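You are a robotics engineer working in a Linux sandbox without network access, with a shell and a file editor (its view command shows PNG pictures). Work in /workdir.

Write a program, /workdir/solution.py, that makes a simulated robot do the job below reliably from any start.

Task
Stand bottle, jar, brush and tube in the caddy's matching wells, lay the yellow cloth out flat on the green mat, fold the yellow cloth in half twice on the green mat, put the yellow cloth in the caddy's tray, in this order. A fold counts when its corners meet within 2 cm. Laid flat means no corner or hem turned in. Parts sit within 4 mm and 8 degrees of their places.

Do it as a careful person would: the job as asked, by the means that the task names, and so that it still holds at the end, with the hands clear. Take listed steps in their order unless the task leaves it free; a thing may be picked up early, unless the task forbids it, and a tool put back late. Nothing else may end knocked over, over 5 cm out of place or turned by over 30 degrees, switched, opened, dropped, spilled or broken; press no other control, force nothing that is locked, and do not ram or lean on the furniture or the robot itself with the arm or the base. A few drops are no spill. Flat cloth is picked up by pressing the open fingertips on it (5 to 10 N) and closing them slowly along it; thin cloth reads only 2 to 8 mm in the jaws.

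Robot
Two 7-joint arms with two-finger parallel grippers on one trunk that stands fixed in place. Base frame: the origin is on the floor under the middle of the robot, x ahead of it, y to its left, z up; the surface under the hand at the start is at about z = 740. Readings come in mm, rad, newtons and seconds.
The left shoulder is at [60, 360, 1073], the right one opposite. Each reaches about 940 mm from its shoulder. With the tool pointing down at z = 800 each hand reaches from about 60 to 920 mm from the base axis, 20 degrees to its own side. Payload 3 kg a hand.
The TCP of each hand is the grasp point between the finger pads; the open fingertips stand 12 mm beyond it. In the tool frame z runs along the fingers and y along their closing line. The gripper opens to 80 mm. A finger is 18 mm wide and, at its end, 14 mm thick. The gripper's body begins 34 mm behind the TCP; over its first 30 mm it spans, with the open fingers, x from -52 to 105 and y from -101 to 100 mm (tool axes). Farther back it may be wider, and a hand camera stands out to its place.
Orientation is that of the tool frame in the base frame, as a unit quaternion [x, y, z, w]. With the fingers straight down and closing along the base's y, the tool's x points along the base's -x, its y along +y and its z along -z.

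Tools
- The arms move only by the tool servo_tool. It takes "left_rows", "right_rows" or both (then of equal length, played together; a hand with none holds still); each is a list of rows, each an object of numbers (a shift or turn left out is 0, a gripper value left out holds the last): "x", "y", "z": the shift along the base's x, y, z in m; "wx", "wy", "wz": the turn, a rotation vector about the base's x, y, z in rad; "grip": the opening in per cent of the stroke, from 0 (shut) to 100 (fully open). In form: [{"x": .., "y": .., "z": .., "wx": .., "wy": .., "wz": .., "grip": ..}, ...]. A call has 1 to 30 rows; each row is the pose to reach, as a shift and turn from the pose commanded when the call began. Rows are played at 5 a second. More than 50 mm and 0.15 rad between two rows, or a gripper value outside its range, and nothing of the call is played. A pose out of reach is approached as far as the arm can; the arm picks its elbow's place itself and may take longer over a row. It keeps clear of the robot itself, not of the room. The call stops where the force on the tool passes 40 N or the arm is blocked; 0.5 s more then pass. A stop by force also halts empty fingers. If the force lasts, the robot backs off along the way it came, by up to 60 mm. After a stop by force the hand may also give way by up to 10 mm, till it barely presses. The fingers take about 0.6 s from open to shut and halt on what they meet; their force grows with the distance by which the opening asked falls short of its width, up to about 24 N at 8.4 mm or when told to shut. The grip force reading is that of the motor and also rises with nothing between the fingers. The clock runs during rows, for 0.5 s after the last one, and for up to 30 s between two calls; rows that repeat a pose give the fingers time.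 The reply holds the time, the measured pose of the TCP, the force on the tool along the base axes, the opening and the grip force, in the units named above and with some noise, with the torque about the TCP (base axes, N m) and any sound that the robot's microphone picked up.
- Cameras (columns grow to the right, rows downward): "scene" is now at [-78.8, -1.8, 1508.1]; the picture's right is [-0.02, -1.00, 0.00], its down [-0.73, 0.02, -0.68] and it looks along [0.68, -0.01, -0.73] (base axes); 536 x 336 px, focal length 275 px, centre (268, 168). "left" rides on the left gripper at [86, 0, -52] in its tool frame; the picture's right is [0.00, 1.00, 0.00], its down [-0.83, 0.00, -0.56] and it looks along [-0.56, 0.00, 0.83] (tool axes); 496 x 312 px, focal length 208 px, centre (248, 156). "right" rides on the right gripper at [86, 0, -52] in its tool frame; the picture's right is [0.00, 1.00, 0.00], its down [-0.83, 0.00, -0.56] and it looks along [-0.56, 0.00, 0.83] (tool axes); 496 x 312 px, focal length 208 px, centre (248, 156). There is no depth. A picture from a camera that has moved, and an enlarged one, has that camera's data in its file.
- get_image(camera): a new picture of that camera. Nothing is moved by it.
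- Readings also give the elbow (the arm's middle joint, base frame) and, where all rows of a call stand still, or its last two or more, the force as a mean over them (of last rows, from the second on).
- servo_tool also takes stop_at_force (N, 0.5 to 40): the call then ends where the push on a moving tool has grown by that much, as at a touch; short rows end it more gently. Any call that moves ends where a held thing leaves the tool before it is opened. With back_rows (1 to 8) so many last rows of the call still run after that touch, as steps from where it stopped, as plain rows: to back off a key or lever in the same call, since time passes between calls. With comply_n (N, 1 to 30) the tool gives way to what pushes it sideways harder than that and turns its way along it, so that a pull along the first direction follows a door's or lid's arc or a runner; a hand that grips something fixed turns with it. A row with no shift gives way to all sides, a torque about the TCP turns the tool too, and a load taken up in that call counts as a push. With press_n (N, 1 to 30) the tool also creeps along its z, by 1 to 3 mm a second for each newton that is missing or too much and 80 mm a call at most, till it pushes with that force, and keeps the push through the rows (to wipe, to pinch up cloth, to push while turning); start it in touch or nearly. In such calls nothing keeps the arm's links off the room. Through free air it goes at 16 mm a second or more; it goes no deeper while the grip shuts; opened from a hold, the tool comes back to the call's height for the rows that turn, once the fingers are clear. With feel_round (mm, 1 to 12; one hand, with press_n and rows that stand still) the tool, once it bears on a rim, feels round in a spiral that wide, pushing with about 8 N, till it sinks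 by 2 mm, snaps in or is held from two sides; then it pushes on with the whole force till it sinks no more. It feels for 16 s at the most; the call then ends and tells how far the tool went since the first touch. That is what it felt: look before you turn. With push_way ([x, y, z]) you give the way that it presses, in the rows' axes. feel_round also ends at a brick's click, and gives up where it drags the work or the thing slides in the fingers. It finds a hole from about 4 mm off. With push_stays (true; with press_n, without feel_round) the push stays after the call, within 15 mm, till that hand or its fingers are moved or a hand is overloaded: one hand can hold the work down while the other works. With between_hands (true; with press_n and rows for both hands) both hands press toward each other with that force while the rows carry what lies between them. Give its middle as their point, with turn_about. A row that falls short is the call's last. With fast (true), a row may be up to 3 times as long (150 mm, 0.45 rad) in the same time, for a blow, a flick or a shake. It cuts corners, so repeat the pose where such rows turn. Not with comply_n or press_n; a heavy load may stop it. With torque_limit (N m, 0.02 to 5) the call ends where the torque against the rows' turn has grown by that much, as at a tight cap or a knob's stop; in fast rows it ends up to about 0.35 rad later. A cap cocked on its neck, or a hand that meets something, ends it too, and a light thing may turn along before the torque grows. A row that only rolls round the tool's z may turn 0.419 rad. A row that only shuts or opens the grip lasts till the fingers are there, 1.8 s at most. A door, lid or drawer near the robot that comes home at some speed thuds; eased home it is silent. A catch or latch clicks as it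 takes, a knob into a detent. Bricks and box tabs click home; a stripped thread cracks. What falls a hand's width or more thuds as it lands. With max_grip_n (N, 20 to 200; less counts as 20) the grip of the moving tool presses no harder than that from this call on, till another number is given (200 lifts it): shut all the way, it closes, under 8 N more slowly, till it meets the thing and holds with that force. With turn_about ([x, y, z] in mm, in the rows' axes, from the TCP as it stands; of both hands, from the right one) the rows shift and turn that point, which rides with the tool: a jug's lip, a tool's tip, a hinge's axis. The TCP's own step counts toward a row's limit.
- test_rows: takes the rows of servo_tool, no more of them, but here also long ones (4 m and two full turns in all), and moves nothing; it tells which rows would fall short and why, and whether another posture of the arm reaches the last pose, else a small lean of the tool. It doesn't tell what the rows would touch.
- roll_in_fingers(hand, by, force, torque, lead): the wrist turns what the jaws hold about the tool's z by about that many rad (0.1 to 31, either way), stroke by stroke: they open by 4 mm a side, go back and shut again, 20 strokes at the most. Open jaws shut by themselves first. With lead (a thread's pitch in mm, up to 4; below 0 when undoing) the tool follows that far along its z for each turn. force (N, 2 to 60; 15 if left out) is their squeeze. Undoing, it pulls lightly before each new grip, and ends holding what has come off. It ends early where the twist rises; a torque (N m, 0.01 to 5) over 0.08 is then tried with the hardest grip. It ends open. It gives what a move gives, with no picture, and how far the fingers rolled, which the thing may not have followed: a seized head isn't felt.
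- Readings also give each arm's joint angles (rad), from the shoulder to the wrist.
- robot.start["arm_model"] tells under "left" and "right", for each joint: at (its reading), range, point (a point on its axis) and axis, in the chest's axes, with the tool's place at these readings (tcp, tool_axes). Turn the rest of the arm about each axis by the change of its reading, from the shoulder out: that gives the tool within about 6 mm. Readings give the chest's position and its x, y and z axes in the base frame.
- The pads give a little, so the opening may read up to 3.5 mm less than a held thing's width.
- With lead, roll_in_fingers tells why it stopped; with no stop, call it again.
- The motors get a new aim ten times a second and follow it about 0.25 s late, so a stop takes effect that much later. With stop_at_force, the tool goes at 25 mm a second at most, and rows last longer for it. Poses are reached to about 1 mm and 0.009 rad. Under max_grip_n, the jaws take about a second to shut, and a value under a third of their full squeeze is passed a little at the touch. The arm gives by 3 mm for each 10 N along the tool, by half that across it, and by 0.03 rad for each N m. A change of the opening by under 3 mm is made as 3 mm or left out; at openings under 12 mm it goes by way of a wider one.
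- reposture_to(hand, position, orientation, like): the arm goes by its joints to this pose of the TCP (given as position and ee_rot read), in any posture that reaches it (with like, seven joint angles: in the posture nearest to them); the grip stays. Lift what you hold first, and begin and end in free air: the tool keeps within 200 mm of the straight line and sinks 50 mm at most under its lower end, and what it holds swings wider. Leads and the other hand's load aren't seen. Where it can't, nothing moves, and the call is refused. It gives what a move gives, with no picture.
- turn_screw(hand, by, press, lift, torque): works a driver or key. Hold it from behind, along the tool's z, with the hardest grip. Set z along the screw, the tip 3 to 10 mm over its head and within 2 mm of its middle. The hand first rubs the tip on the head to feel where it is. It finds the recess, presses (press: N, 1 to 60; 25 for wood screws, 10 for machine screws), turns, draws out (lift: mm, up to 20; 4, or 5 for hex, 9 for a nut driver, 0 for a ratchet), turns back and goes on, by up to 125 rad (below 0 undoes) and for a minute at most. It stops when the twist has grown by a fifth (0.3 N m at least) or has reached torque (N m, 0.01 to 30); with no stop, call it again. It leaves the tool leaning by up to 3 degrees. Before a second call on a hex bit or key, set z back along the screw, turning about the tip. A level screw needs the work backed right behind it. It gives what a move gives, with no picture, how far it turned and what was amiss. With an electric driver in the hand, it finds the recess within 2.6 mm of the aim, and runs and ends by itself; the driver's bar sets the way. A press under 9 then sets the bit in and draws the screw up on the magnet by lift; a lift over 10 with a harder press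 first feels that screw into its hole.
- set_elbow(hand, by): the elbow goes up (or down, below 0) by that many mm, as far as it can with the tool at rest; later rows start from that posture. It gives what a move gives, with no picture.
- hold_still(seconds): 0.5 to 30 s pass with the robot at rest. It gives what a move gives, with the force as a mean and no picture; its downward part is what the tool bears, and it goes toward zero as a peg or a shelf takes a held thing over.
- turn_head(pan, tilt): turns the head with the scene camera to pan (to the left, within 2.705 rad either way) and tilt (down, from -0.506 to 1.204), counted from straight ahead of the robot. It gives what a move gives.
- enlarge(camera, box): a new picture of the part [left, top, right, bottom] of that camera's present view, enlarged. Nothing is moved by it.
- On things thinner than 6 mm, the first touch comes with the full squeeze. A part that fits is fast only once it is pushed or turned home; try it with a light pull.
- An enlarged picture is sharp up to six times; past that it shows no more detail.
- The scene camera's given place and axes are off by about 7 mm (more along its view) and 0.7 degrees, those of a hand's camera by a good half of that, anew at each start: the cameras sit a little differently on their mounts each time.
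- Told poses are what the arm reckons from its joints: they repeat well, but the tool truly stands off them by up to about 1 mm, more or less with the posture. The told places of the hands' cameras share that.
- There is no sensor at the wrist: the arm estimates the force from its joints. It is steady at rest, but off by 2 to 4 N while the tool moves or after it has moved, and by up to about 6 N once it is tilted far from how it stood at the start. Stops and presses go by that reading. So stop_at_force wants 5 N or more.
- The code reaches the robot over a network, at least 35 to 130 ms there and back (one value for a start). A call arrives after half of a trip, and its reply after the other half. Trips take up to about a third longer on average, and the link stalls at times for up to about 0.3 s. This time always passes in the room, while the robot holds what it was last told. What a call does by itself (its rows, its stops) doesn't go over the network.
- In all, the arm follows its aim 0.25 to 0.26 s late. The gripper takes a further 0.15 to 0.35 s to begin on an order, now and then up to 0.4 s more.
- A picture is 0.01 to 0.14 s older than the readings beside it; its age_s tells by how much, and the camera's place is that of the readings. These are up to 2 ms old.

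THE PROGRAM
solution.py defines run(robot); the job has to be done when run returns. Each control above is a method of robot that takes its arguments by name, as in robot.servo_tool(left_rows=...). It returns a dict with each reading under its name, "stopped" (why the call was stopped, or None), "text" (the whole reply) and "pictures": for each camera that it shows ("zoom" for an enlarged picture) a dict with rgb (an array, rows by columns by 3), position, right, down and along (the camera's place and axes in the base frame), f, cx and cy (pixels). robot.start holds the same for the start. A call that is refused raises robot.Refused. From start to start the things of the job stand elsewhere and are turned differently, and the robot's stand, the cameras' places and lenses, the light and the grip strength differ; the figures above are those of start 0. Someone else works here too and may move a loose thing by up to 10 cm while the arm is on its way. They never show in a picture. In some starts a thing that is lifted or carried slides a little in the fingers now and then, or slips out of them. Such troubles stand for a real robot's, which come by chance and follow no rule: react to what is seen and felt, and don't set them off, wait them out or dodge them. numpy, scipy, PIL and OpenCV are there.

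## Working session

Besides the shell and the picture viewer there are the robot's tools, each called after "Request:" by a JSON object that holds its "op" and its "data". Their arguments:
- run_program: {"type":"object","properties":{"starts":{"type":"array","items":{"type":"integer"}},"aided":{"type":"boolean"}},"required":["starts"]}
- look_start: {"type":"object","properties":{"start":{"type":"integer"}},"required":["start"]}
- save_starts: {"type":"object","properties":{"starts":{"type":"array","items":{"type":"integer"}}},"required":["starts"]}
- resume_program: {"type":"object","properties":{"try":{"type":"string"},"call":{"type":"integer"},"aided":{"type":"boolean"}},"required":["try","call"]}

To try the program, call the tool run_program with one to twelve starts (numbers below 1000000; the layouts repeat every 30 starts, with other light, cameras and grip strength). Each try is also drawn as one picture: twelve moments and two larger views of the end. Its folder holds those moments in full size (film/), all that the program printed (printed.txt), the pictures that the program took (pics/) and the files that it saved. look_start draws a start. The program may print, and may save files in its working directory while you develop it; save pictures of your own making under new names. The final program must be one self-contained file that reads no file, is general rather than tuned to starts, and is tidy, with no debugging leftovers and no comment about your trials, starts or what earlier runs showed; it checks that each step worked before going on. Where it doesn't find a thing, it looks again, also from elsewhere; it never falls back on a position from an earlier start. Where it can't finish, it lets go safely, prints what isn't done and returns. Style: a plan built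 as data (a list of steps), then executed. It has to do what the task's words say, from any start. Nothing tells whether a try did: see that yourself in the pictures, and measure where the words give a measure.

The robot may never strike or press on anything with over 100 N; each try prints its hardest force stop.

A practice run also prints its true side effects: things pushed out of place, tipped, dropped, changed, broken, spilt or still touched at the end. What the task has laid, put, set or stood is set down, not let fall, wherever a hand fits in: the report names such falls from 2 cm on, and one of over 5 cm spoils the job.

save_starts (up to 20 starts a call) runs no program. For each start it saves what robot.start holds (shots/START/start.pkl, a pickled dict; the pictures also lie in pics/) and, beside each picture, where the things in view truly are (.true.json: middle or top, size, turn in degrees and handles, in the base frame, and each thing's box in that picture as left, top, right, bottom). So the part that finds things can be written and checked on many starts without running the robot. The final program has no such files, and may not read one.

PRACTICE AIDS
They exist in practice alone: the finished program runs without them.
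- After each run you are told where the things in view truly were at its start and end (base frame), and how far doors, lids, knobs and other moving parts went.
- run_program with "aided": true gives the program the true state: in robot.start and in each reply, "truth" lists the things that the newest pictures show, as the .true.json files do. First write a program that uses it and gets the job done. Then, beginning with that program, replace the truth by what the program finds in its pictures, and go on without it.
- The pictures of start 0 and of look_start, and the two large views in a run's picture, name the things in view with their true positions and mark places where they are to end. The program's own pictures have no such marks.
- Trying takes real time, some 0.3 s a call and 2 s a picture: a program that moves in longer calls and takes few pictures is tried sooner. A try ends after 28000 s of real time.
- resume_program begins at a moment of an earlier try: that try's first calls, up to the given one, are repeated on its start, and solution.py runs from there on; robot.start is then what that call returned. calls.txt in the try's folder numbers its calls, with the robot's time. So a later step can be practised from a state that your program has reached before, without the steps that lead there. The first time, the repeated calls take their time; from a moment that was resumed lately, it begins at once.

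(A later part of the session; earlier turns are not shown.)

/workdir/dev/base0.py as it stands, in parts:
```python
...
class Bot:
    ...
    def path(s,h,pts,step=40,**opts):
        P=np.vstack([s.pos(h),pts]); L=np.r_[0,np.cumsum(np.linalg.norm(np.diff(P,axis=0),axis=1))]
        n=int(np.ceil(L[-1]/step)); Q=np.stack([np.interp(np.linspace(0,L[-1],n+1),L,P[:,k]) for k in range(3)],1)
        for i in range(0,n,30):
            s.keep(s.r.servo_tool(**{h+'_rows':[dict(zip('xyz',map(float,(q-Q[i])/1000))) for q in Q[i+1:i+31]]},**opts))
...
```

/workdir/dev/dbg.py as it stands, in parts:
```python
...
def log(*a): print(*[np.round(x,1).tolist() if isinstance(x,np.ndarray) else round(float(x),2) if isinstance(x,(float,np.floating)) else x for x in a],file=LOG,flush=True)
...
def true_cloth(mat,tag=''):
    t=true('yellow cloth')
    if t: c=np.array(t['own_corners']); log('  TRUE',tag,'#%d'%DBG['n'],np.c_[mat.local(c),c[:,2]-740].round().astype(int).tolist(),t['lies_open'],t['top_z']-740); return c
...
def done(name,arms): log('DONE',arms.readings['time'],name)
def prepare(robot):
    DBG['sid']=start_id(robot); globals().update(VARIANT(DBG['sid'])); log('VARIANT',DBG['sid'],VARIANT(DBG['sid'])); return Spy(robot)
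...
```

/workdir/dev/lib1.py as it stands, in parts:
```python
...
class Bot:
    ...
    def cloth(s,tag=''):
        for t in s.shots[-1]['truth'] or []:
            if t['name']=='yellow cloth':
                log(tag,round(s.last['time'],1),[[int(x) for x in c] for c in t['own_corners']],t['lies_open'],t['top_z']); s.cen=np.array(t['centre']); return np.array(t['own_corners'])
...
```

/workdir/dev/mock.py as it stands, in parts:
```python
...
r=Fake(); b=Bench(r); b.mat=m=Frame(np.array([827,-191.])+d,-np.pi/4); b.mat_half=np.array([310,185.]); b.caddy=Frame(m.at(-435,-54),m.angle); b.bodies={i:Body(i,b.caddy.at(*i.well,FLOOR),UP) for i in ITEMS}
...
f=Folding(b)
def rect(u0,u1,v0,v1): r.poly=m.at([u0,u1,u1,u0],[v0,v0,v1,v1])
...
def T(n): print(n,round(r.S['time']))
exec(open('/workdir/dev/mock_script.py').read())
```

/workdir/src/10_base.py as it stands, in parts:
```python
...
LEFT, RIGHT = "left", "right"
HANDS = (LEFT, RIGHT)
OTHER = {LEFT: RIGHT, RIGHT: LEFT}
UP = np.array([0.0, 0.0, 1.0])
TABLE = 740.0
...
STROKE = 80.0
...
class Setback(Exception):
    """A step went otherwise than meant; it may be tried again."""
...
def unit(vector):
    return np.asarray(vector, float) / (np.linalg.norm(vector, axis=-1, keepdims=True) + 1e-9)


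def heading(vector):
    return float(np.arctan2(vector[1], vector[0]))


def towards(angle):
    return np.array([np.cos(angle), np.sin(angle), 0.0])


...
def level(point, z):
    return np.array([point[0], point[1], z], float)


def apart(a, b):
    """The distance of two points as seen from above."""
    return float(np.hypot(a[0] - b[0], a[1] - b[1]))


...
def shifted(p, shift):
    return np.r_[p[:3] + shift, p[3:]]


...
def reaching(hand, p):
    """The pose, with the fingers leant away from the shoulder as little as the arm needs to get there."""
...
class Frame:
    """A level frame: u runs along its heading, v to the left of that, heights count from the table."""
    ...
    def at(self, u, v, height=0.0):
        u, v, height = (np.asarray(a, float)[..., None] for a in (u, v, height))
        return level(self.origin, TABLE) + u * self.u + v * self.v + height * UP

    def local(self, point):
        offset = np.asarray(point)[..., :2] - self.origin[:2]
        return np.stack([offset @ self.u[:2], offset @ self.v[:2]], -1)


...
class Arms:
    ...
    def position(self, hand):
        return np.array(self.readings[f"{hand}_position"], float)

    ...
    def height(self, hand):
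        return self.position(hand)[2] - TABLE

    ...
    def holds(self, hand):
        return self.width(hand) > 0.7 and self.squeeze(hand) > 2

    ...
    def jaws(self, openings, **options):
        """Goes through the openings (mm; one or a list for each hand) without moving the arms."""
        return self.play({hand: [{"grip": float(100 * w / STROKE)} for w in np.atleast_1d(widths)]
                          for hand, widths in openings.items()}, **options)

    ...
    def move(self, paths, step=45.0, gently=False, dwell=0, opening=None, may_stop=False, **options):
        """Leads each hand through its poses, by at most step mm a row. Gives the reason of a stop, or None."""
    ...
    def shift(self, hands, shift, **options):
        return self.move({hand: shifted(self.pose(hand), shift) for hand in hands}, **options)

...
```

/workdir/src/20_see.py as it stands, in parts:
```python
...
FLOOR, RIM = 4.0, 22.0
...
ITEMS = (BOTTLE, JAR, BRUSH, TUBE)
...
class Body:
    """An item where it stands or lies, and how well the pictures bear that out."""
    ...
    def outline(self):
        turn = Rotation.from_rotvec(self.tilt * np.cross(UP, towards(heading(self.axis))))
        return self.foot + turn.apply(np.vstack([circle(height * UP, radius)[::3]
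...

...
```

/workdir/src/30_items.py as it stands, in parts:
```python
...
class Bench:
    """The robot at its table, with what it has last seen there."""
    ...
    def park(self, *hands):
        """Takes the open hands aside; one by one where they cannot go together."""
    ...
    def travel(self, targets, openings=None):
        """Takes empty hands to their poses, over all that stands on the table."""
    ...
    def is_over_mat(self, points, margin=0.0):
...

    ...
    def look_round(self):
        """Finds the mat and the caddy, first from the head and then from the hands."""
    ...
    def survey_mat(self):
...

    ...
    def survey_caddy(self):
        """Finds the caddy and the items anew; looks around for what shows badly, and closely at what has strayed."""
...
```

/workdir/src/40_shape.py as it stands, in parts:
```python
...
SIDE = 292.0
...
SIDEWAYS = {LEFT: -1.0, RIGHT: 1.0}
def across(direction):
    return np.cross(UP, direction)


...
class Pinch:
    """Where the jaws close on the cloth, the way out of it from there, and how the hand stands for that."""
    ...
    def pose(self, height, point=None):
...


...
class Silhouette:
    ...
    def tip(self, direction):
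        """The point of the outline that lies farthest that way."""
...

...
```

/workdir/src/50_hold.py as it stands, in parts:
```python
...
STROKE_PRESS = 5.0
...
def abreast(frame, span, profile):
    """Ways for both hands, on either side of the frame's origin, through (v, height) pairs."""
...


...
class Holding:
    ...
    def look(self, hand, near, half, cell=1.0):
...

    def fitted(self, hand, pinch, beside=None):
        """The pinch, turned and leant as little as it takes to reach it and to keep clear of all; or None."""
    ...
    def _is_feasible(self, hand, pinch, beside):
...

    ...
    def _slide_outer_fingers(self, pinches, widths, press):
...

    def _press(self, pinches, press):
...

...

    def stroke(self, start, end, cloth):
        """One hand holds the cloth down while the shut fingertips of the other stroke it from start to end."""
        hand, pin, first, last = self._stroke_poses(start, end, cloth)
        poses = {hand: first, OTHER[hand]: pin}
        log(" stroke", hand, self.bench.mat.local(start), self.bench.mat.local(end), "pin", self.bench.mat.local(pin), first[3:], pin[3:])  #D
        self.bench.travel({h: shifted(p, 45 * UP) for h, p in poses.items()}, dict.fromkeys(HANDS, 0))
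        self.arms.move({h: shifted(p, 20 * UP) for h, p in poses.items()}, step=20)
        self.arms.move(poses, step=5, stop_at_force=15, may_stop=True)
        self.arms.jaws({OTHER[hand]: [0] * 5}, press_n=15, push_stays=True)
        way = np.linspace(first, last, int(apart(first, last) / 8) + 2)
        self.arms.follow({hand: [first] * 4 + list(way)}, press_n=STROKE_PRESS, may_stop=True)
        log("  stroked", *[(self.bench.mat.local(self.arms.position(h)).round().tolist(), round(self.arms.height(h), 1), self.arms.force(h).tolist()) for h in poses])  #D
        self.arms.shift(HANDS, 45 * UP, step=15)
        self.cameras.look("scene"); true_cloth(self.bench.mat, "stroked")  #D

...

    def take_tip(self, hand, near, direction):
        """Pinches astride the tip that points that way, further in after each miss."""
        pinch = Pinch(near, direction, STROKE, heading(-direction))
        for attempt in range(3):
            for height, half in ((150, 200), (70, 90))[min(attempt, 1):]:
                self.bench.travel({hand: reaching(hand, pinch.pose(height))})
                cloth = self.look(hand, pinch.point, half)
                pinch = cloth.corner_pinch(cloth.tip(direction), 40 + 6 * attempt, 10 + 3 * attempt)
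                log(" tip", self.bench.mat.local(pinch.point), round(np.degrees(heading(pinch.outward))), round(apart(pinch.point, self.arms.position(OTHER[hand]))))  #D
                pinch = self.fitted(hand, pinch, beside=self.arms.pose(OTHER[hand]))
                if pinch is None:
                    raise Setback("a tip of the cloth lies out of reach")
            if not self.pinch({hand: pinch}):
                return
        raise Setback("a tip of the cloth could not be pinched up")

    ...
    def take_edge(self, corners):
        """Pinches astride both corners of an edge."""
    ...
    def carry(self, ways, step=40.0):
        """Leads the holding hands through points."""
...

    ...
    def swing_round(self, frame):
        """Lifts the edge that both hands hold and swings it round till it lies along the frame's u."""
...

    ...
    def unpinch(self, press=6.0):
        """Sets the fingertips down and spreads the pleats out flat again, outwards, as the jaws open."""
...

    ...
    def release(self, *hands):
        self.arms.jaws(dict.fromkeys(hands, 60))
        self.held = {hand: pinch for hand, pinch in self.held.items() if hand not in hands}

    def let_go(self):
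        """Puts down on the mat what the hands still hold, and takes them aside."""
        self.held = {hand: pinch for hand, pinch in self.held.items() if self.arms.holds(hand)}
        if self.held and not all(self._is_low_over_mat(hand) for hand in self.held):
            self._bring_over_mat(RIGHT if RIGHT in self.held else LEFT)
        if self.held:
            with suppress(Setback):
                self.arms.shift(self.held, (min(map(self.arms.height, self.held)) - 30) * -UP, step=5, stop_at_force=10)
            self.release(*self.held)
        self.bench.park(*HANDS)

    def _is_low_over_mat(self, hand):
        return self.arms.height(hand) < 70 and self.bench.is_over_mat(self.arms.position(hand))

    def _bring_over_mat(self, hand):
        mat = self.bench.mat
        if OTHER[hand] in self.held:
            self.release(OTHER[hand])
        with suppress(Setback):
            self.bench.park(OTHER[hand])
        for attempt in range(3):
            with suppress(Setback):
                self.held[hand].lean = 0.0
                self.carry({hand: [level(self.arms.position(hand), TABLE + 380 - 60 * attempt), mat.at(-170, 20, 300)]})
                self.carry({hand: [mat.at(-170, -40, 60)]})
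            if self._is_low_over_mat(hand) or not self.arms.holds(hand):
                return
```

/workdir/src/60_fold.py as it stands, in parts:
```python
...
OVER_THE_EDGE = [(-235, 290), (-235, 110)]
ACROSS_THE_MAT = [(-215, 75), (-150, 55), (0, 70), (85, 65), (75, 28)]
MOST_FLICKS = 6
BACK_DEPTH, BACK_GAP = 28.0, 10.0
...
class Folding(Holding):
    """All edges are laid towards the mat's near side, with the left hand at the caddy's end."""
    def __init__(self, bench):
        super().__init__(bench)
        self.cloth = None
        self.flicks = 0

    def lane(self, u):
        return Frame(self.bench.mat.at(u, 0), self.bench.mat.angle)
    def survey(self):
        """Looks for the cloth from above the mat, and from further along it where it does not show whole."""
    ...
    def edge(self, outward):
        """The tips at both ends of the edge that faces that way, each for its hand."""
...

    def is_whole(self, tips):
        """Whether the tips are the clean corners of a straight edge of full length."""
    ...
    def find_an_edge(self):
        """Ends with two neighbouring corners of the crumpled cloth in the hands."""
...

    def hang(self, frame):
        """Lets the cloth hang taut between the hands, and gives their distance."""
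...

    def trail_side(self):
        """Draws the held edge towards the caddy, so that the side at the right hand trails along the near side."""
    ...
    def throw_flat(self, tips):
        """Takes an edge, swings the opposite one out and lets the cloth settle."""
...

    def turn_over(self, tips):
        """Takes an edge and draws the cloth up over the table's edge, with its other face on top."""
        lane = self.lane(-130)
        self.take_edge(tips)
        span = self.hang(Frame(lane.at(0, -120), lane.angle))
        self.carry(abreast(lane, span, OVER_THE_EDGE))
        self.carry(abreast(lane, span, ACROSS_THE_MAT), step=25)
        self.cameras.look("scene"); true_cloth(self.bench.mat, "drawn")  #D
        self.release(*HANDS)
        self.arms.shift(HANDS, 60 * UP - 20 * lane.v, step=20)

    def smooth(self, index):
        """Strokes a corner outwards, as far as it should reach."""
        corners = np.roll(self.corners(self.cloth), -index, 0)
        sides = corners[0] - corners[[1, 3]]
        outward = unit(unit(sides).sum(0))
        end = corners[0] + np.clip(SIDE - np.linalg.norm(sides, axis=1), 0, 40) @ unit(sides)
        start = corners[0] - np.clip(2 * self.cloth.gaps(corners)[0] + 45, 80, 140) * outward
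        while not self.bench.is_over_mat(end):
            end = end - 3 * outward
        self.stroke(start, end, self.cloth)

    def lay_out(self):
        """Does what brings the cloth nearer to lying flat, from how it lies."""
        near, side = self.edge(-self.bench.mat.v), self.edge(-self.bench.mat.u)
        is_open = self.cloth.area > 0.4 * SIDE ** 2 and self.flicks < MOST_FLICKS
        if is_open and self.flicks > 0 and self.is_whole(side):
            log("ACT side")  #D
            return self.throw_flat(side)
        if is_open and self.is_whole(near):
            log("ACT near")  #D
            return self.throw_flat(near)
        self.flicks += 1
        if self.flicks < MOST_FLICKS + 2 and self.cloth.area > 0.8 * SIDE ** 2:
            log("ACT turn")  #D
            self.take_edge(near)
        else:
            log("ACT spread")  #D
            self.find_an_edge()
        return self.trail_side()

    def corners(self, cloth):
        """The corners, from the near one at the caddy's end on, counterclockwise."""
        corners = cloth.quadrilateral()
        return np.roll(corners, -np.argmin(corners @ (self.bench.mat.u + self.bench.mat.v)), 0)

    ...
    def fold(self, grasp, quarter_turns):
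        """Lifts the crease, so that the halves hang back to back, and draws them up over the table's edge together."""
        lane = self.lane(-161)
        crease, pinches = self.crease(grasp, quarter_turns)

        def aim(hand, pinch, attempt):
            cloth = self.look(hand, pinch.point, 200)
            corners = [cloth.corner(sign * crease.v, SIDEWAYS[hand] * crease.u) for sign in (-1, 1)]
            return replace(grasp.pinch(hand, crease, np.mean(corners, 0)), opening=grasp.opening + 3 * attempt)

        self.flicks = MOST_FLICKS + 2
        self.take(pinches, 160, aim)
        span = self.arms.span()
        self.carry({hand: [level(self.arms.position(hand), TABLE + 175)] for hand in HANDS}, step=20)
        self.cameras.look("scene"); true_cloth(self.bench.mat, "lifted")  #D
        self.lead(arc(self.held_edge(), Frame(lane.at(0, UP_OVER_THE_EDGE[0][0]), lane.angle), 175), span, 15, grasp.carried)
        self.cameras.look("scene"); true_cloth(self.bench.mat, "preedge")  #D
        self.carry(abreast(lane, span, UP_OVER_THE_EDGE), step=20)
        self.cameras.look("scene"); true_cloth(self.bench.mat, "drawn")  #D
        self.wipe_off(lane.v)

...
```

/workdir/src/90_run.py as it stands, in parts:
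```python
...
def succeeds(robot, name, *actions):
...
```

```bash
cd /workdir && mkdir -p dev/old && cp src/50_hold.py dev/old/50_hold_stroke.py && cp src/60_fold.py dev/old/60_fold_stroke.py && cat dev/ed.py && python - <<'EOF'
import sys; sys.path.insert(0,'/workdir/dev')
from ed import *
s=open('/workdir/src/50_hold.py').read()
a=s.index('    def stroke(self'); b=s.index('    def take_tip(')
s=s[:a]+'''    def stroke(self, hands, start, outward, length):
        """Sets the fingertips down side by side; one holds the cloth while the other strokes it outwards."""
        for hand, side in product(hands, (1, -1)):
            pinch = Pinch(start, outward, 12.0, heading(side * SIDEWAYS[hand] * across(outward)))
            pinch = self.fitted(hand, pinch, self.arms.pose(OTHER[hand]))
            if pinch and self._is_feasible(hand, replace(pinch, point=start + length / 2 * outward, opening=12 + length), None):
                break
        else:
            raise Setback("a part of the cloth lies out of reach")
        pinch.outward = np.sign(across(towards(pinch.yaw)) @ outward) * across(towards(pinch.yaw))
        self.bench.travel({hand: reaching(hand, pinch.pose(60))}, {hand: pinch.opening})
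        self._press({hand: pinch}, STROKE_PRESS)
        self._slide_outer_fingers({hand: pinch}, lambda p: np.linspace(17, 12 + length, 12), STROKE_PRESS)
        log(" stroke", hand, self.bench.mat.local(start), round(length), round(pinch.lean, 2), self.arms.height(hand))  #D
        self.arms.shift([hand], 45 * UP, step=15)
        self.cameras.look("scene"); true_cloth(self.bench.mat, "stroked")  #D

'''+s[b:]
s=s.replace('''        self.arms.jaws(dict.fromkeys(hands, 60))
        self.held = {hand: pinch for''','''        self.arms.jaws(dict.fromkeys(hands, 24))
        self.held = {hand: pinch for''')
a=s.index('    def let_go(self')
s=s[:a]+'''    def let_go(self):
        """Puts down on the mat what the hands still hold, and takes them aside."""
        self.held = {hand: pinch for hand, pinch in self.held.items() if self.arms.holds(hand)}
        if self.held and not all(self._is_low_over_mat(hand) for hand in self.held):
            self._bring_over_mat(RIGHT if RIGHT in self.held else LEFT)
        if self.held:
            hands = list(self.held)
            with suppress(Setback):
                self.arms.shift(hands, (min(map(self.arms.height, hands)) - 30) * -UP, step=5, stop_at_force=10)
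            self.release(*hands)
            self._rise(hands)
        self.bench.park(*HANDS)

    def _rise(self, hands):
        """Goes straight up, so that cloth which clings to a finger falls back where it lay."""
        with suppress(Setback):
            self.arms.move({hand: reaching(hand, shifted(self.arms.pose(hand), 330 * UP)) for hand in hands}, dwell=4)

    def _is_low_over_mat(self, hand):
        return self.arms.height(hand) < 70 and self.bench.is_over_mat(self.arms.position(hand))

    def _bring_over_mat(self, hand):
        mat = self.bench.mat
        if OTHER[hand] in self.held:
            self.release(OTHER[hand])
        with suppress(Setback):
            self.bench.park(OTHER[hand])
        for attempt in range(3):
            with suppress(Setback):
                self.held[hand].lean = 0.0
                self.carry({hand: [level(self.arms.position(hand), TABLE + 380 - 60 * attempt), mat.at(-130, 50, 330)]})
                self.carry({hand: [mat.at(-150, 10, 200), mat.at(-190, -90, 50)]})
            if self._is_low_over_mat(hand) or not self.arms.holds(hand):
                return
'''
open('/workdir/src/50_hold.py','w').write(s)

s=open('/workdir/src/60_fold.py').read()
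s=s.replace('ACROSS_THE_MAT = [(-215, 75), (-150, 55), (0, 70), (85, 65), (75, 28)]\nMOST_FLICKS = 6','ACROSS_AND_BACK = [(-215, 75), (-150, 55), (0, 70), (70, 65), (45, 90), (-10, 65), (-40, 22)]\nMOST_THROWS = 8')
a=s.index('    def turn_over(self'); b=s.index('    def corners(self')
s=s[:a]+'''    def turn_over(self, tips):
        """Draws the cloth up over the table's edge with its other face on top, and lays the held end back on it."""
        lane = self.lane(-130)
        self.take_edge(tips)
        span = self.hang(Frame(lane.at(0, -120), lane.angle))
        self.carry(abreast(lane, span, OVER_THE_EDGE))
        self.carry(abreast(lane, span, ACROSS_AND_BACK), step=25)
        self.unpinch()

    def smooth(self, index, corner):
        """Strokes out a corner that is turned in. The corner is where it should lie."""
        crease = self.cloth.outline[np.argmin(np.linalg.norm(self.cloth.outline - corner, axis=1))]
        diagonal = self.lane(0).u * [-1, 1, 1, -1][index] + self.lane(0).v * [-1, -1, 1, 1][index]
        outward, depth = unit(corner - crease + 6 * diagonal), np.clip(apart(corner, crease) + 3, 16, 45)
        start = crease - (depth + 28) * outward
        room = (self.bench.mat.local(start)[1] + self.bench.mat_half[1] - 12) / max(-outward @ self.bench.mat.v, 0.01)
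        self.stroke([[LEFT], [RIGHT], [RIGHT], HANDS][index], start, outward, min(2 * depth + 20, STROKE - 12, room))

    def turned_in(self):
        """The corners that are turned in, by their index, each where it should lie."""
        corners = self.corners(self.cloth)
        tips = np.array([self.cloth.tip(corner - self.cloth.middle) for corner in corners])
        gaps, sharpness = self.cloth.gaps(corners), self.cloth.sharpness(tips)
        shortfalls = [[(SIDE - apart(corners[i], corners[(i + way) % 4]), unit(corners[i] - corners[(i + way) % 4]))
                       for way in (1, -1)] for i in range(4)]
        log(" sharp", sharpness * 100, "gaps", gaps)  #D
        return {i: corners[i] + sum(np.clip(short - 4, 0, 35) * way for short, way in shortfalls[i]) for i in range(4)
                if gaps[i] > 12 or (gaps[i] > 7 and sharpness[i] < 0.68) or max(short for short, _ in shortfalls[i]) > 18}

    def smooth_corners(self, corners):
        for index, corner in corners.items():
            log("ACT iron" + "abcd"[index])  #D
            with suppress(Setback):
                self.bench.park(RIGHT if index != 1 else LEFT)
                self.smooth(index, corner)

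    def smooth_near_corners(self):
        left, right = self.corners(self.survey())[:2]
        ends = np.array([left, right]) + np.outer([-1, 1], np.clip(SIDE - 4 - apart(left, right), 0, 35) * unit(right - left))
        self.smooth_corners({index: end for index, end in enumerate(ends) if self.cloth.gaps(ends)[index] > 5})

    def lay_out(self):
        """Does what brings the cloth nearer to lying flat, from how it lies and what was done last."""
        near, side = self.edge(-self.bench.mat.v), self.edge(-self.bench.mat.u)
        last, self.last = self.last, None
        flaws = None
        if last and self.throws < MOST_THROWS and self.cloth.area > 0.72 * SIDE ** 2:
            with suppress(Setback):
                flaws = self.turned_in()
        if flaws is None:
            if self.throws < MOST_THROWS and self.cloth.area > 0.4 * SIDE ** 2 and self.is_whole(near):
                log("ACT near")  #D
                self.throw_flat(near)
                self.is_turned = False
            else:
                log("ACT spread")  #D
                self.find_an_edge()
                self.trail_side()
                return
        elif last == "throw" and flaws.keys() - {2}:
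            self.smooth_corners({index: corner for index, corner in flaws.items() if index != 2})
            self.last = "smooth"
            return
        elif flaws and not self.is_turned:
            log("ACT flip")  #D
            self.turn_over(near)
            with suppress(Setback):
                self.smooth_near_corners()
            self.survey()
            log("ACT near")  #D
            self.throw_flat(self.edge(-self.bench.mat.v))
            self.is_turned = True
        else:
            log("ACT side")  #D
            self.throw_flat(side)
            self.is_turned = False
        self.last = "throw"

'''+s[b:]
s=s.replace('        self.flicks = 0\n\n    def lane','        self.throws, self.last, self.is_turned = 0, None, False\n\n    def lane')
s=s.replace('self.flicks = MOST_FLICKS + 2','self.throws = MOST_THROWS').replace('self.flicks','self.throws')
open('/workdir/src/60_fold.py','w').write(s)
EOF
grep -n flicks src/*.py
cat > dev/x_flat.py <<'EOF'
# lay-out only: after a flat result, lay out again from a new spread
def VARIANT(s): return {'STROKE_PRESS':[5.,10.][[0,1,2,3,4,5,7,8,9,13,17,24].index(s)%2]}
TIME_LIMIT=750
def run(robot):
    robot=prepare(robot); bench=Bench(robot); DBG['bench']=bench; f=Folding(bench); A=bench.arms
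    bench.look_round(); bench.survey_caddy(); bench.survey_mat(); bench.bodies={i:Body(i,bench.caddy.at(*i.well,FLOOR),UP) for i in ITEMS}; f.survey()
    while A.readings['time']<TIME_LIMIT:
        if not succeeds(robot,'lay',f.lay_out): succeeds(robot,'let go',f.let_go)
        if succeeds(robot,'lay',f.check_flat): done('lay the cloth out flat',A); f.throws=MOST_THROWS
EOF
cat > dev/mock_script.py <<'EOF'
DBG['bench']=b
r.reposture_to=lambda **k: dict(r.S)
b.survey_caddy=lambda:None
b.park(*HANDS); rect(-271,21,-148,114); f.survey(); f.last='throw'; f.lay_out(); T('iron'); f.survey(); f.lay_out(); T('flip')
r.poly=m.at([-250,-10,20,20,-272,-272],[-150,-150,-120,30,30,-125]); f.smooth_near_corners(); T('nearc')
rect(-290,0,-148,142); f.survey(); f.take_edge(f.edge(-m.v)); f.swing_round(f.lane(-145)); f.let_go(); T('letgo2')
print(''.join(l for l in open('log.txt') if 'stroke' in l or 'ACT' in l))
EOF
dev/build.sh dev/x_flat.py && python dev/mock.py && python dev/mock.py 0 70
```

```text
def sub(f,a,b,n=1):
    s=open(f).read(); assert s.count(a)>=1,(f,a); open(f,'w').write(s.replace(a,b) if n==0 else s.replace(a,b,n))
def between(f,a,b,new):
    s=open(f).read(); i=s.index(a); j=s.index(b,i) if b else len(s); open(f,'w').write(s[:i]+new+s[j:])
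B,S,I,H,K,F,R=['/workdir/src/'+n for n in('10_base.py','20_see.py','30_items.py','40_shape.py','50_hold.py','60_fold.py','90_run.py')]
iron 55
flip 121
nearc 154
letgo2 186
ACT irona
 stroke left [-252.3, -94.2] 68 0.0 14.0
ACT ironb
 stroke right [6.2, -93.7] 68 0.0 14.0
ACT irond
 stroke left [-252.2, 61.0] 68 0.0 14.0
ACT flip
ACT near
ACT irona
 stroke left [-227.1, -103.9] 59 0.0 14.0
ACT ironb
 stroke right [-31.5, -96.9] 68 0.0 14.0

iron 56
flip 122
nearc 155
letgo2 186
ACT irona
 stroke left [-252.3, -94.2] 68 0.0 14.0
ACT ironb
 stroke right [6.2, -93.7] 68 0.0 14.0
ACT irond
 stroke left [-252.2, 61.0] 68 0.0 14.0
ACT flip
ACT near
ACT irona
 stroke left [-227.1, -103.9] 59 0.0 14.0
ACT ironb
 stroke right [-31.5, -96.9] 68 0.0 14.0
```

Request:
{"op": "run_program", "data": {"starts": [0,1,2,3,4,5,7,8,9,13,17,24], "aided": true}}

```text
start 0: the program ran to its end; ended at 776 s after 481 calls; force stops 1, the hardest at 40 N; side effects: none; picture: runs/040_start0/film.png
truly, at the start (base frame, mm): alcohol bottle middle [477.0, 152.0, 788.0], turned -45.0 degrees; flux jar middle [481.0, 7.0, 765.0], turned -45.0 degrees; dusting brush middle [407.0, 74.0, 783.0], turned -45.0 degrees; swab tube middle [548.0, 81.0, 778.0], turned -45.0 degrees; yellow cloth middle [819.0, -204.0, 758.0], its own corners [[892.0, -138.0, 741.0], [866.0, -225.0, 741.0], [788.0, -258.0, 744.0], [729.0, -131.0, 741.0]], 21% lying open; caddy's tray top [481.0, 78.0, 744.0], turned -45.0 degrees; cleaning caddy middle [506.0, 103.0, 751.0], turned -45.0 degrees
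truly, at the end (base frame, mm): alcohol bottle middle [477.0, 152.0, 788.0], turned -45.0 degrees; flux jar middle [481.0, 7.0, 765.0], turned -45.0 degrees; dusting brush middle [407.0, 74.0, 783.0], turned -45.0 degrees; swab tube middle [548.0, 81.0, 778.0], turned -45.0 degrees; yellow cloth middle [710.0, -89.0, 742.0], its own corners [[912.0, -82.0, 744.0], [716.0, -295.0, 741.0], [511.0, -95.0, 741.0], [702.0, 117.0, 741.0]], 96% lying open; green mat top [827.0, -191.0, 740.0], turned -45.0 degrees; caddy's tray top [481.0, 78.0, 744.0], turned -45.0 degrees; cleaning caddy middle [506.0, 103.0, 751.0], turned -45.0 degrees

start 1: the program ran to its end; ended at 786 s after 494 calls; force stops 0; side effects: none; picture: runs/040_start1/film.png
truly, at the start (base frame, mm): alcohol bottle middle [477.0, 223.0, 788.0], turned -45.0 degrees; flux jar middle [481.0, 78.0, 765.0], turned -45.0 degrees; dusting brush middle [407.0, 145.0, 783.0], turned -45.0 degrees; swab tube middle [548.0, 152.0, 778.0], turned -45.0 degrees; yellow cloth middle [819.0, -133.0, 758.0], its own corners [[892.0, -68.0, 741.0], [866.0, -154.0, 741.0], [788.0, -187.0, 744.0], [729.0, -60.0, 741.0]], 21% lying open; green mat top [827.0, -120.0, 740.0], turned -45.0 degrees; caddy's tray top [481.0, 148.0, 744.0], turned -45.0 degrees; cleaning caddy middle [506.0, 173.0, 751.0], turned -45.0 degrees
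truly, at the end (base frame, mm): alcohol bottle middle [477.0, 223.0, 788.0], turned -45.0 degrees; flux jar middle [481.0, 78.0, 765.0], turned -45.0 degrees; dusting brush middle [407.0, 145.0, 783.0], turned -45.0 degrees; swab tube middle [548.0, 152.0, 778.0], turned -45.0 degrees; yellow cloth middle [741.0, -61.0, 746.0], its own corners [[547.0, -65.0, 741.0], [780.0, 92.0, 745.0], [758.0, -33.0, 741.0], [762.0, -255.0, 751.0]], 72% lying open; green mat top [827.0, -120.0, 740.0], turned -45.0 degrees; caddy's tray top [481.0, 148.0, 744.0], turned -45.0 degrees; cleaning caddy middle [506.0, 173.0, 751.0], turned -45.0 degrees

start 2: the program ran to its end; ended at 792 s after 480 calls; force stops 0; side effects: none; picture: runs/040_start2/film.png
truly, at the start (base frame, mm): alcohol bottle middle [477.0, 152.0, 788.0], turned -45.0 degrees; flux jar middle [481.0, 7.0, 765.0], turned -45.0 degrees; dusting brush middle [407.0, 74.0, 783.0], turned -45.0 degrees; swab tube middle [548.0, 81.0, 778.0], turned -45.0 degrees; yellow cloth middle [819.0, -204.0, 758.0], its own corners [[892.0, -138.0, 741.0], [866.0, -225.0, 741.0], [788.0, -258.0, 744.0], [729.0, -131.0, 741.0]], 21% lying open; green mat top [827.0, -191.0, 740.0], turned -45.0 degrees; caddy's tray top [481.0, 78.0, 744.0], turned -45.0 degrees; cleaning caddy middle [506.0, 103.0, 751.0], turned -45.0 degrees
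truly, at the end (base frame, mm): alcohol bottle middle [477.0, 152.0, 788.0], turned -45.0 degrees; flux jar middle [481.0, 7.0, 765.0], turned -45.0 degrees; dusting brush middle [407.0, 74.0, 783.0], turned -45.0 degrees; swab tube middle [548.0, 81.0, 778.0], turned -45.0 degrees; yellow cloth middle [708.0, -208.0, 744.0], its own corners [[701.0, -333.0, 748.0], [536.0, -210.0, 740.0], [589.0, -115.0, 748.0], [799.0, -299.0, 756.0]], 56% lying open; green mat top [827.0, -191.0, 740.0], turned -45.0 degrees; caddy's tray top [481.0, 78.0, 744.0], turned -45.0 degrees; cleaning caddy middle [506.0, 103.0, 751.0], turned -45.0 degrees

start 3: the program ran to its end; ended at 776 s after 483 calls; force stops 0; side effects: none; picture: runs/040_start3/film.png
truly, at the start (base frame, mm): alcohol bottle middle [442.0, 187.0, 788.0], turned -45.0 degrees; flux jar middle [445.0, 42.0, 765.0], turned -45.0 degrees; dusting brush middle [371.0, 110.0, 783.0], turned -45.0 degrees; swab tube middle [513.0, 117.0, 778.0], turned -45.0 degrees; yellow cloth middle [784.0, -168.0, 758.0], its own corners [[857.0, -103.0, 741.0], [831.0, -190.0, 741.0], [752.0, -223.0, 744.0], [694.0, -95.0, 741.0]], 21% lying open; green mat top [792.0, -156.0, 740.0], turned -45.0 degrees; caddy's tray top [445.0, 113.0, 744.0], turned -45.0 degrees; cleaning caddy middle [470.0, 138.0, 751.0], turned -45.0 degrees
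truly, at the end (base frame, mm): alcohol bottle middle [442.0, 187.0, 788.0], turned -45.0 degrees; flux jar middle [445.0, 42.0, 765.0], turned -45.0 degrees; dusting brush middle [371.0, 110.0, 783.0], turned -45.0 degrees; swab tube middle [513.0, 117.0, 778.0], turned -45.0 degrees; yellow cloth middle [675.0, -97.0, 746.0], its own corners [[698.0, 93.0, 758.0], [513.0, -102.0, 757.0], [684.0, -304.0, 741.0], [735.0, -12.0, 741.0]], 67% lying open; green mat top [792.0, -156.0, 740.0], turned -45.0 degrees; caddy's tray top [445.0, 113.0, 744.0], turned -45.0 degrees; cleaning caddy middle [470.0, 138.0, 751.0], turned -45.0 degrees

start 4: the program ran to its end; ended at 789 s after 495 calls; force stops 0; side effects: none; picture: runs/040_start4/film.png
truly, at the start (base frame, mm): alcohol bottle middle [477.0, 152.0, 788.0], turned -45.0 degrees; flux jar middle [481.0, 7.0, 765.0], turned -45.0 degrees; dusting brush middle [407.0, 74.0, 783.0], turned -45.0 degrees; swab tube middle [548.0, 81.0, 778.0], turned -45.0 degrees; yellow cloth middle [819.0, -204.0, 758.0], its own corners [[892.0, -138.0, 741.0], [866.0, -225.0, 741.0], [788.0, -258.0, 744.0], [729.0, -131.0, 741.0]], 21% lying open; green mat top [827.0, -191.0, 740.0], turned -45.0 degrees; caddy's tray top [481.0, 78.0, 744.0], turned -45.0 degrees; cleaning caddy middle [506.0, 103.0, 751.0], turned -45.0 degrees
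truly, at the end (base frame, mm): alcohol bottle middle [477.0, 152.0, 788.0], turned -45.0 degrees; flux jar middle [481.0, 7.0, 765.0], turned -45.0 degrees; dusting brush middle [407.0, 74.0, 783.0], turned -45.0 degrees; swab tube middle [548.0, 81.0, 778.0], turned -45.0 degrees; yellow cloth middle [729.0, -122.0, 743.0], its own corners [[931.0, -138.0, 742.0], [720.0, -311.0, 741.0], [523.0, -111.0, 741.0], [734.0, 25.0, 741.0]], 90% lying open; green mat top [827.0, -191.0, 740.0], turned -45.0 degrees; caddy's tray top [481.0, 78.0, 744.0], turned -45.0 degrees; cleaning caddy middle [506.0, 103.0, 751.0], turned -45.0 degrees

start 5: the program ran to its end; ended at 785 s after 484 calls; force stops 0; side effects: none; picture: runs/040_start5/film.png
truly, at the start (base frame, mm): alcohol bottle middle [477.0, 152.0, 788.0], turned -45.0 degrees; flux jar middle [481.0, 7.0, 765.0], turned -45.0 degrees; dusting brush middle [407.0, 74.0, 783.0], turned -45.0 degrees; swab tube middle [548.0, 81.0, 778.0], turned -45.0 degrees; yellow cloth middle [819.0, -204.0, 758.0], its own corners [[892.0, -138.0, 741.0], [866.0, -225.0, 741.0], [788.0, -258.0, 744.0], [729.0, -131.0, 741.0]], 21% lying open; green mat top [827.0, -191.0, 740.0], turned -45.0 degrees; caddy's tray top [481.0, 78.0, 744.0], turned -45.0 degrees; cleaning caddy middle [506.0, 103.0, 751.0], turned -45.0 degrees
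truly, at the end (base frame, mm): alcohol bottle middle [477.0, 152.0, 788.0], turned -45.0 degrees; flux jar middle [481.0, 7.0, 765.0], turned -45.0 degrees; dusting brush middle [407.0, 74.0, 783.0], turned -45.0 degrees; swab tube middle [548.0, 81.0, 778.0], turned -45.0 degrees; yellow cloth middle [719.0, -112.0, 743.0], its own corners [[725.0, -319.0, 748.0], [842.0, -101.0, 741.0], [713.0, 92.0, 745.0], [519.0, -116.0, 746.0]], 92% lying open; green mat top [827.0, -191.0, 740.0], turned -45.0 degrees; caddy's tray top [481.0, 78.0, 744.0], turned -45.0 degrees; cleaning caddy middle [506.0, 103.0, 751.0], turned -45.0 degrees

start 7: the program ran to its end; ended at 827 s after 503 calls; force stops 0; side effects: none; picture: runs/040_start7/film.png
truly, at the start (base frame, mm): alcohol bottle middle [477.0, 223.0, 788.0], turned -45.0 degrees; flux jar middle [481.0, 78.0, 765.0], turned -45.0 degrees; dusting brush middle [407.0, 145.0, 783.0], turned -45.0 degrees; swab tube middle [548.0, 152.0, 778.0], turned -45.0 degrees; yellow cloth middle [819.0, -133.0, 758.0], its own corners [[892.0, -68.0, 741.0], [866.0, -154.0, 741.0], [788.0, -187.0, 744.0], [729.0, -60.0, 741.0]], 21% lying open; green mat top [827.0, -120.0, 740.0], turned -45.0 degrees; caddy's tray top [481.0, 148.0, 744.0], turned -45.0 degrees; cleaning caddy middle [506.0, 173.0, 751.0], turned -45.0 degrees
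truly, at the end (base frame, mm): alcohol bottle middle [477.0, 223.0, 788.0], turned -45.0 degrees; flux jar middle [481.0, 78.0, 765.0], turned -45.0 degrees; dusting brush middle [407.0, 145.0, 783.0], turned -45.0 degrees; swab tube middle [548.0, 152.0, 778.0], turned -45.0 degrees; yellow cloth middle [634.0, -53.0, 744.0], its own corners [[466.0, -8.0, 755.0], [531.0, 28.0, 755.0], [720.0, -178.0, 747.0], [624.0, -191.0, 743.0]], 57% lying open; green mat top [827.0, -120.0, 740.0], turned -45.0 degrees; caddy's tray top [481.0, 148.0, 744.0], turned -45.0 degrees; cleaning caddy middle [506.0, 173.0, 751.0], turned -45.0 degrees

start 8: the program ran to its end; ended at 783 s after 476 calls; force stops 0; side effects: none; picture: runs/040_start8/film.png
truly, at the start (base frame, mm): alcohol bottle middle [442.0, 258.0, 788.0], turned -45.0 degrees; flux jar middle [445.0, 113.0, 765.0], turned -45.0 degrees; dusting brush middle [371.0, 180.0, 783.0], turned -45.0 degrees; swab tube middle [513.0, 187.0, 778.0], turned -45.0 degrees; yellow cloth middle [784.0, -98.0, 758.0], its own corners [[857.0, -32.0, 741.0], [831.0, -119.0, 741.0], [752.0, -152.0, 744.0], [694.0, -24.0, 741.0]], 21% lying open; green mat top [792.0, -85.0, 740.0], turned -45.0 degrees; caddy's tray top [445.0, 184.0, 744.0], turned -45.0 degrees; cleaning caddy middle [470.0, 209.0, 751.0], turned -45.0 degrees
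truly, at the end (base frame, mm): alcohol bottle middle [442.0, 258.0, 788.0], turned -45.0 degrees; flux jar middle [445.0, 113.0, 765.0], turned -45.0 degrees; dusting brush middle [371.0, 180.0, 783.0], turned -45.0 degrees; swab tube middle [513.0, 187.0, 778.0], turned -45.0 degrees; yellow cloth middle [690.0, -20.0, 742.0], its own corners [[892.0, -15.0, 747.0], [695.0, -220.0, 748.0], [484.0, -24.0, 744.0], [670.0, 163.0, 741.0]], 93% lying open; green mat top [792.0, -85.0, 740.0], turned -45.0 degrees; caddy's tray top [445.0, 184.0, 744.0], turned -45.0 degrees; cleaning caddy middle [470.0, 209.0, 751.0], turned -45.0 degrees

start 9: the program ran to its end; ended at 758 s after 482 calls; force stops 0; side effects: none; picture: runs/040_start9/film.png
truly, at the start (base frame, mm): alcohol bottle middle [477.0, 152.0, 788.0], turned -45.0 degrees; flux jar middle [481.0, 7.0, 765.0], turned -45.0 degrees; dusting brush middle [407.0, 74.0, 783.0], turned -45.0 degrees; swab tube middle [548.0, 81.0, 778.0], turned -45.0 degrees; yellow cloth middle [819.0, -204.0, 758.0], its own corners [[892.0, -138.0, 741.0], [866.0, -225.0, 741.0], [788.0, -258.0, 744.0], [729.0, -131.0, 741.0]], 21% lying open; green mat top [827.0, -191.0, 740.0], turned -45.0 degrees; caddy's tray top [481.0, 78.0, 744.0], turned -45.0 degrees; cleaning caddy middle [506.0, 103.0, 751.0], turned -45.0 degrees
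truly, at the end (base frame, mm): alcohol bottle middle [477.0, 152.0, 788.0], turned -45.0 degrees; flux jar middle [481.0, 7.0, 765.0], turned -45.0 degrees; dusting brush middle [407.0, 74.0, 783.0], turned -45.0 degrees; swab tube middle [548.0, 81.0, 778.0], turned -45.0 degrees; yellow cloth middle [675.0, -157.0, 743.0], its own corners [[769.0, -293.0, 747.0], [578.0, -83.0, 744.0], [515.0, -71.0, 741.0], [657.0, -320.0, 748.0]], 60% lying open; green mat top [827.0, -191.0, 740.0], turned -45.0 degrees; caddy's tray top [481.0, 78.0, 744.0], turned -45.0 degrees; cleaning caddy middle [506.0, 103.0, 751.0], turned -45.0 degrees

start 13: the program ran to its end; ended at 826 s after 489 calls; force stops 0; side effects: none; picture: runs/040_start13/film.png
truly, at the start (base frame, mm): alcohol bottle middle [442.0, 187.0, 788.0], turned -45.0 degrees; flux jar middle [445.0, 42.0, 765.0], turned -45.0 degrees; dusting brush middle [371.0, 110.0, 783.0], turned -45.0 degrees; swab tube middle [513.0, 117.0, 778.0], turned -45.0 degrees; yellow cloth middle [784.0, -168.0, 758.0], its own corners [[857.0, -103.0, 741.0], [831.0, -190.0, 741.0], [752.0, -223.0, 744.0], [694.0, -95.0, 741.0]], 21% lying open; green mat top [792.0, -156.0, 740.0], turned -45.0 degrees; caddy's tray top [445.0, 113.0, 744.0], turned -45.0 degrees; cleaning caddy middle [470.0, 138.0, 751.0], turned -45.0 degrees
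truly, at the end (base frame, mm): alcohol bottle middle [442.0, 187.0, 788.0], turned -45.0 degrees; flux jar middle [445.0, 42.0, 765.0], turned -45.0 degrees; dusting brush middle [371.0, 110.0, 783.0], turned -45.0 degrees; swab tube middle [513.0, 117.0, 778.0], turned -45.0 degrees; yellow cloth middle [660.0, -103.0, 745.0], its own corners [[672.0, -312.0, 741.0], [763.0, -69.0, 741.0], [678.0, 100.0, 747.0], [476.0, -100.0, 748.0]], 73% lying open; green mat top [792.0, -156.0, 740.0], turned -45.0 degrees; caddy's tray top [445.0, 113.0, 744.0], turned -45.0 degrees; cleaning caddy middle [470.0, 138.0, 751.0], turned -45.0 degrees

start 17: the program ran to its end; ended at 835 s after 512 calls; force stops 0; side effects: none; picture: runs/040_start17/film.png
truly, at the start (base frame, mm): alcohol bottle middle [407.0, 223.0, 788.0], turned -45.0 degrees; flux jar middle [410.0, 78.0, 765.0], turned -45.0 degrees; dusting brush middle [336.0, 145.0, 783.0], turned -45.0 degrees; swab tube middle [477.0, 152.0, 778.0], turned -45.0 degrees; yellow cloth middle [749.0, -133.0, 758.0], its own corners [[822.0, -68.0, 741.0], [795.0, -154.0, 741.0], [717.0, -187.0, 744.0], [659.0, -60.0, 741.0]], 21% lying open; green mat top [757.0, -120.0, 740.0], turned -45.0 degrees; caddy's tray top [410.0, 148.0, 744.0], turned -45.0 degrees; cleaning caddy middle [435.0, 173.0, 751.0], turned -45.0 degrees
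truly, at the end (base frame, mm): alcohol bottle middle [407.0, 223.0, 788.0], turned -45.0 degrees; flux jar middle [410.0, 78.0, 765.0], turned -45.0 degrees; dusting brush middle [336.0, 145.0, 783.0], turned -45.0 degrees; swab tube middle [477.0, 152.0, 778.0], turned -45.0 degrees; yellow cloth middle [642.0, -53.0, 745.0], its own corners [[835.0, -30.0, 746.0], [623.0, 105.0, 746.0], [449.0, -50.0, 746.0], [651.0, -259.0, 741.0]], 85% lying open; green mat top [757.0, -120.0, 740.0], turned -45.0 degrees; caddy's tray top [410.0, 148.0, 744.0], turned -45.0 degrees; cleaning caddy middle [435.0, 173.0, 751.0], turned -45.0 degrees

start 24: the program ran to its end; ended at 755 s after 491 calls; force stops 0; side effects: none; picture: runs/040_start24/film.png
truly, at the start (base frame, mm): alcohol bottle middle [407.0, 223.0, 788.0], turned -45.0 degrees; flux jar middle [410.0, 78.0, 765.0], turned -45.0 degrees; dusting brush middle [336.0, 145.0, 783.0], turned -45.0 degrees; swab tube middle [477.0, 152.0, 778.0], turned -45.0 degrees; yellow cloth middle [749.0, -133.0, 758.0], its own corners [[822.0, -68.0, 741.0], [795.0, -154.0, 741.0], [717.0, -187.0, 744.0], [659.0, -60.0, 741.0]], 21% lying open; green mat top [757.0, -120.0, 740.0], turned -45.0 degrees; caddy's tray top [410.0, 148.0, 744.0], turned -45.0 degrees; cleaning caddy middle [435.0, 173.0, 751.0], turned -45.0 degrees
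truly, at the end (base frame, mm): alcohol bottle middle [407.0, 223.0, 788.0], turned -45.0 degrees; flux jar middle [410.0, 78.0, 765.0], turned -45.0 degrees; dusting brush middle [336.0, 145.0, 783.0], turned -45.0 degrees; swab tube middle [477.0, 152.0, 778.0], turned -45.0 degrees; yellow cloth middle [569.0, -78.0, 744.0], its own corners [[465.0, 7.0, 741.0], [447.0, -93.0, 744.0], [579.0, -251.0, 743.0], [653.0, -193.0, 747.0]], 55% lying open; green mat top [757.0, -120.0, 740.0], turned -45.0 degrees; caddy's tray top [410.0, 148.0, 744.0], turned -45.0 degrees; cleaning caddy middle [435.0, 173.0, 751.0], turned -45.0 degrees
```

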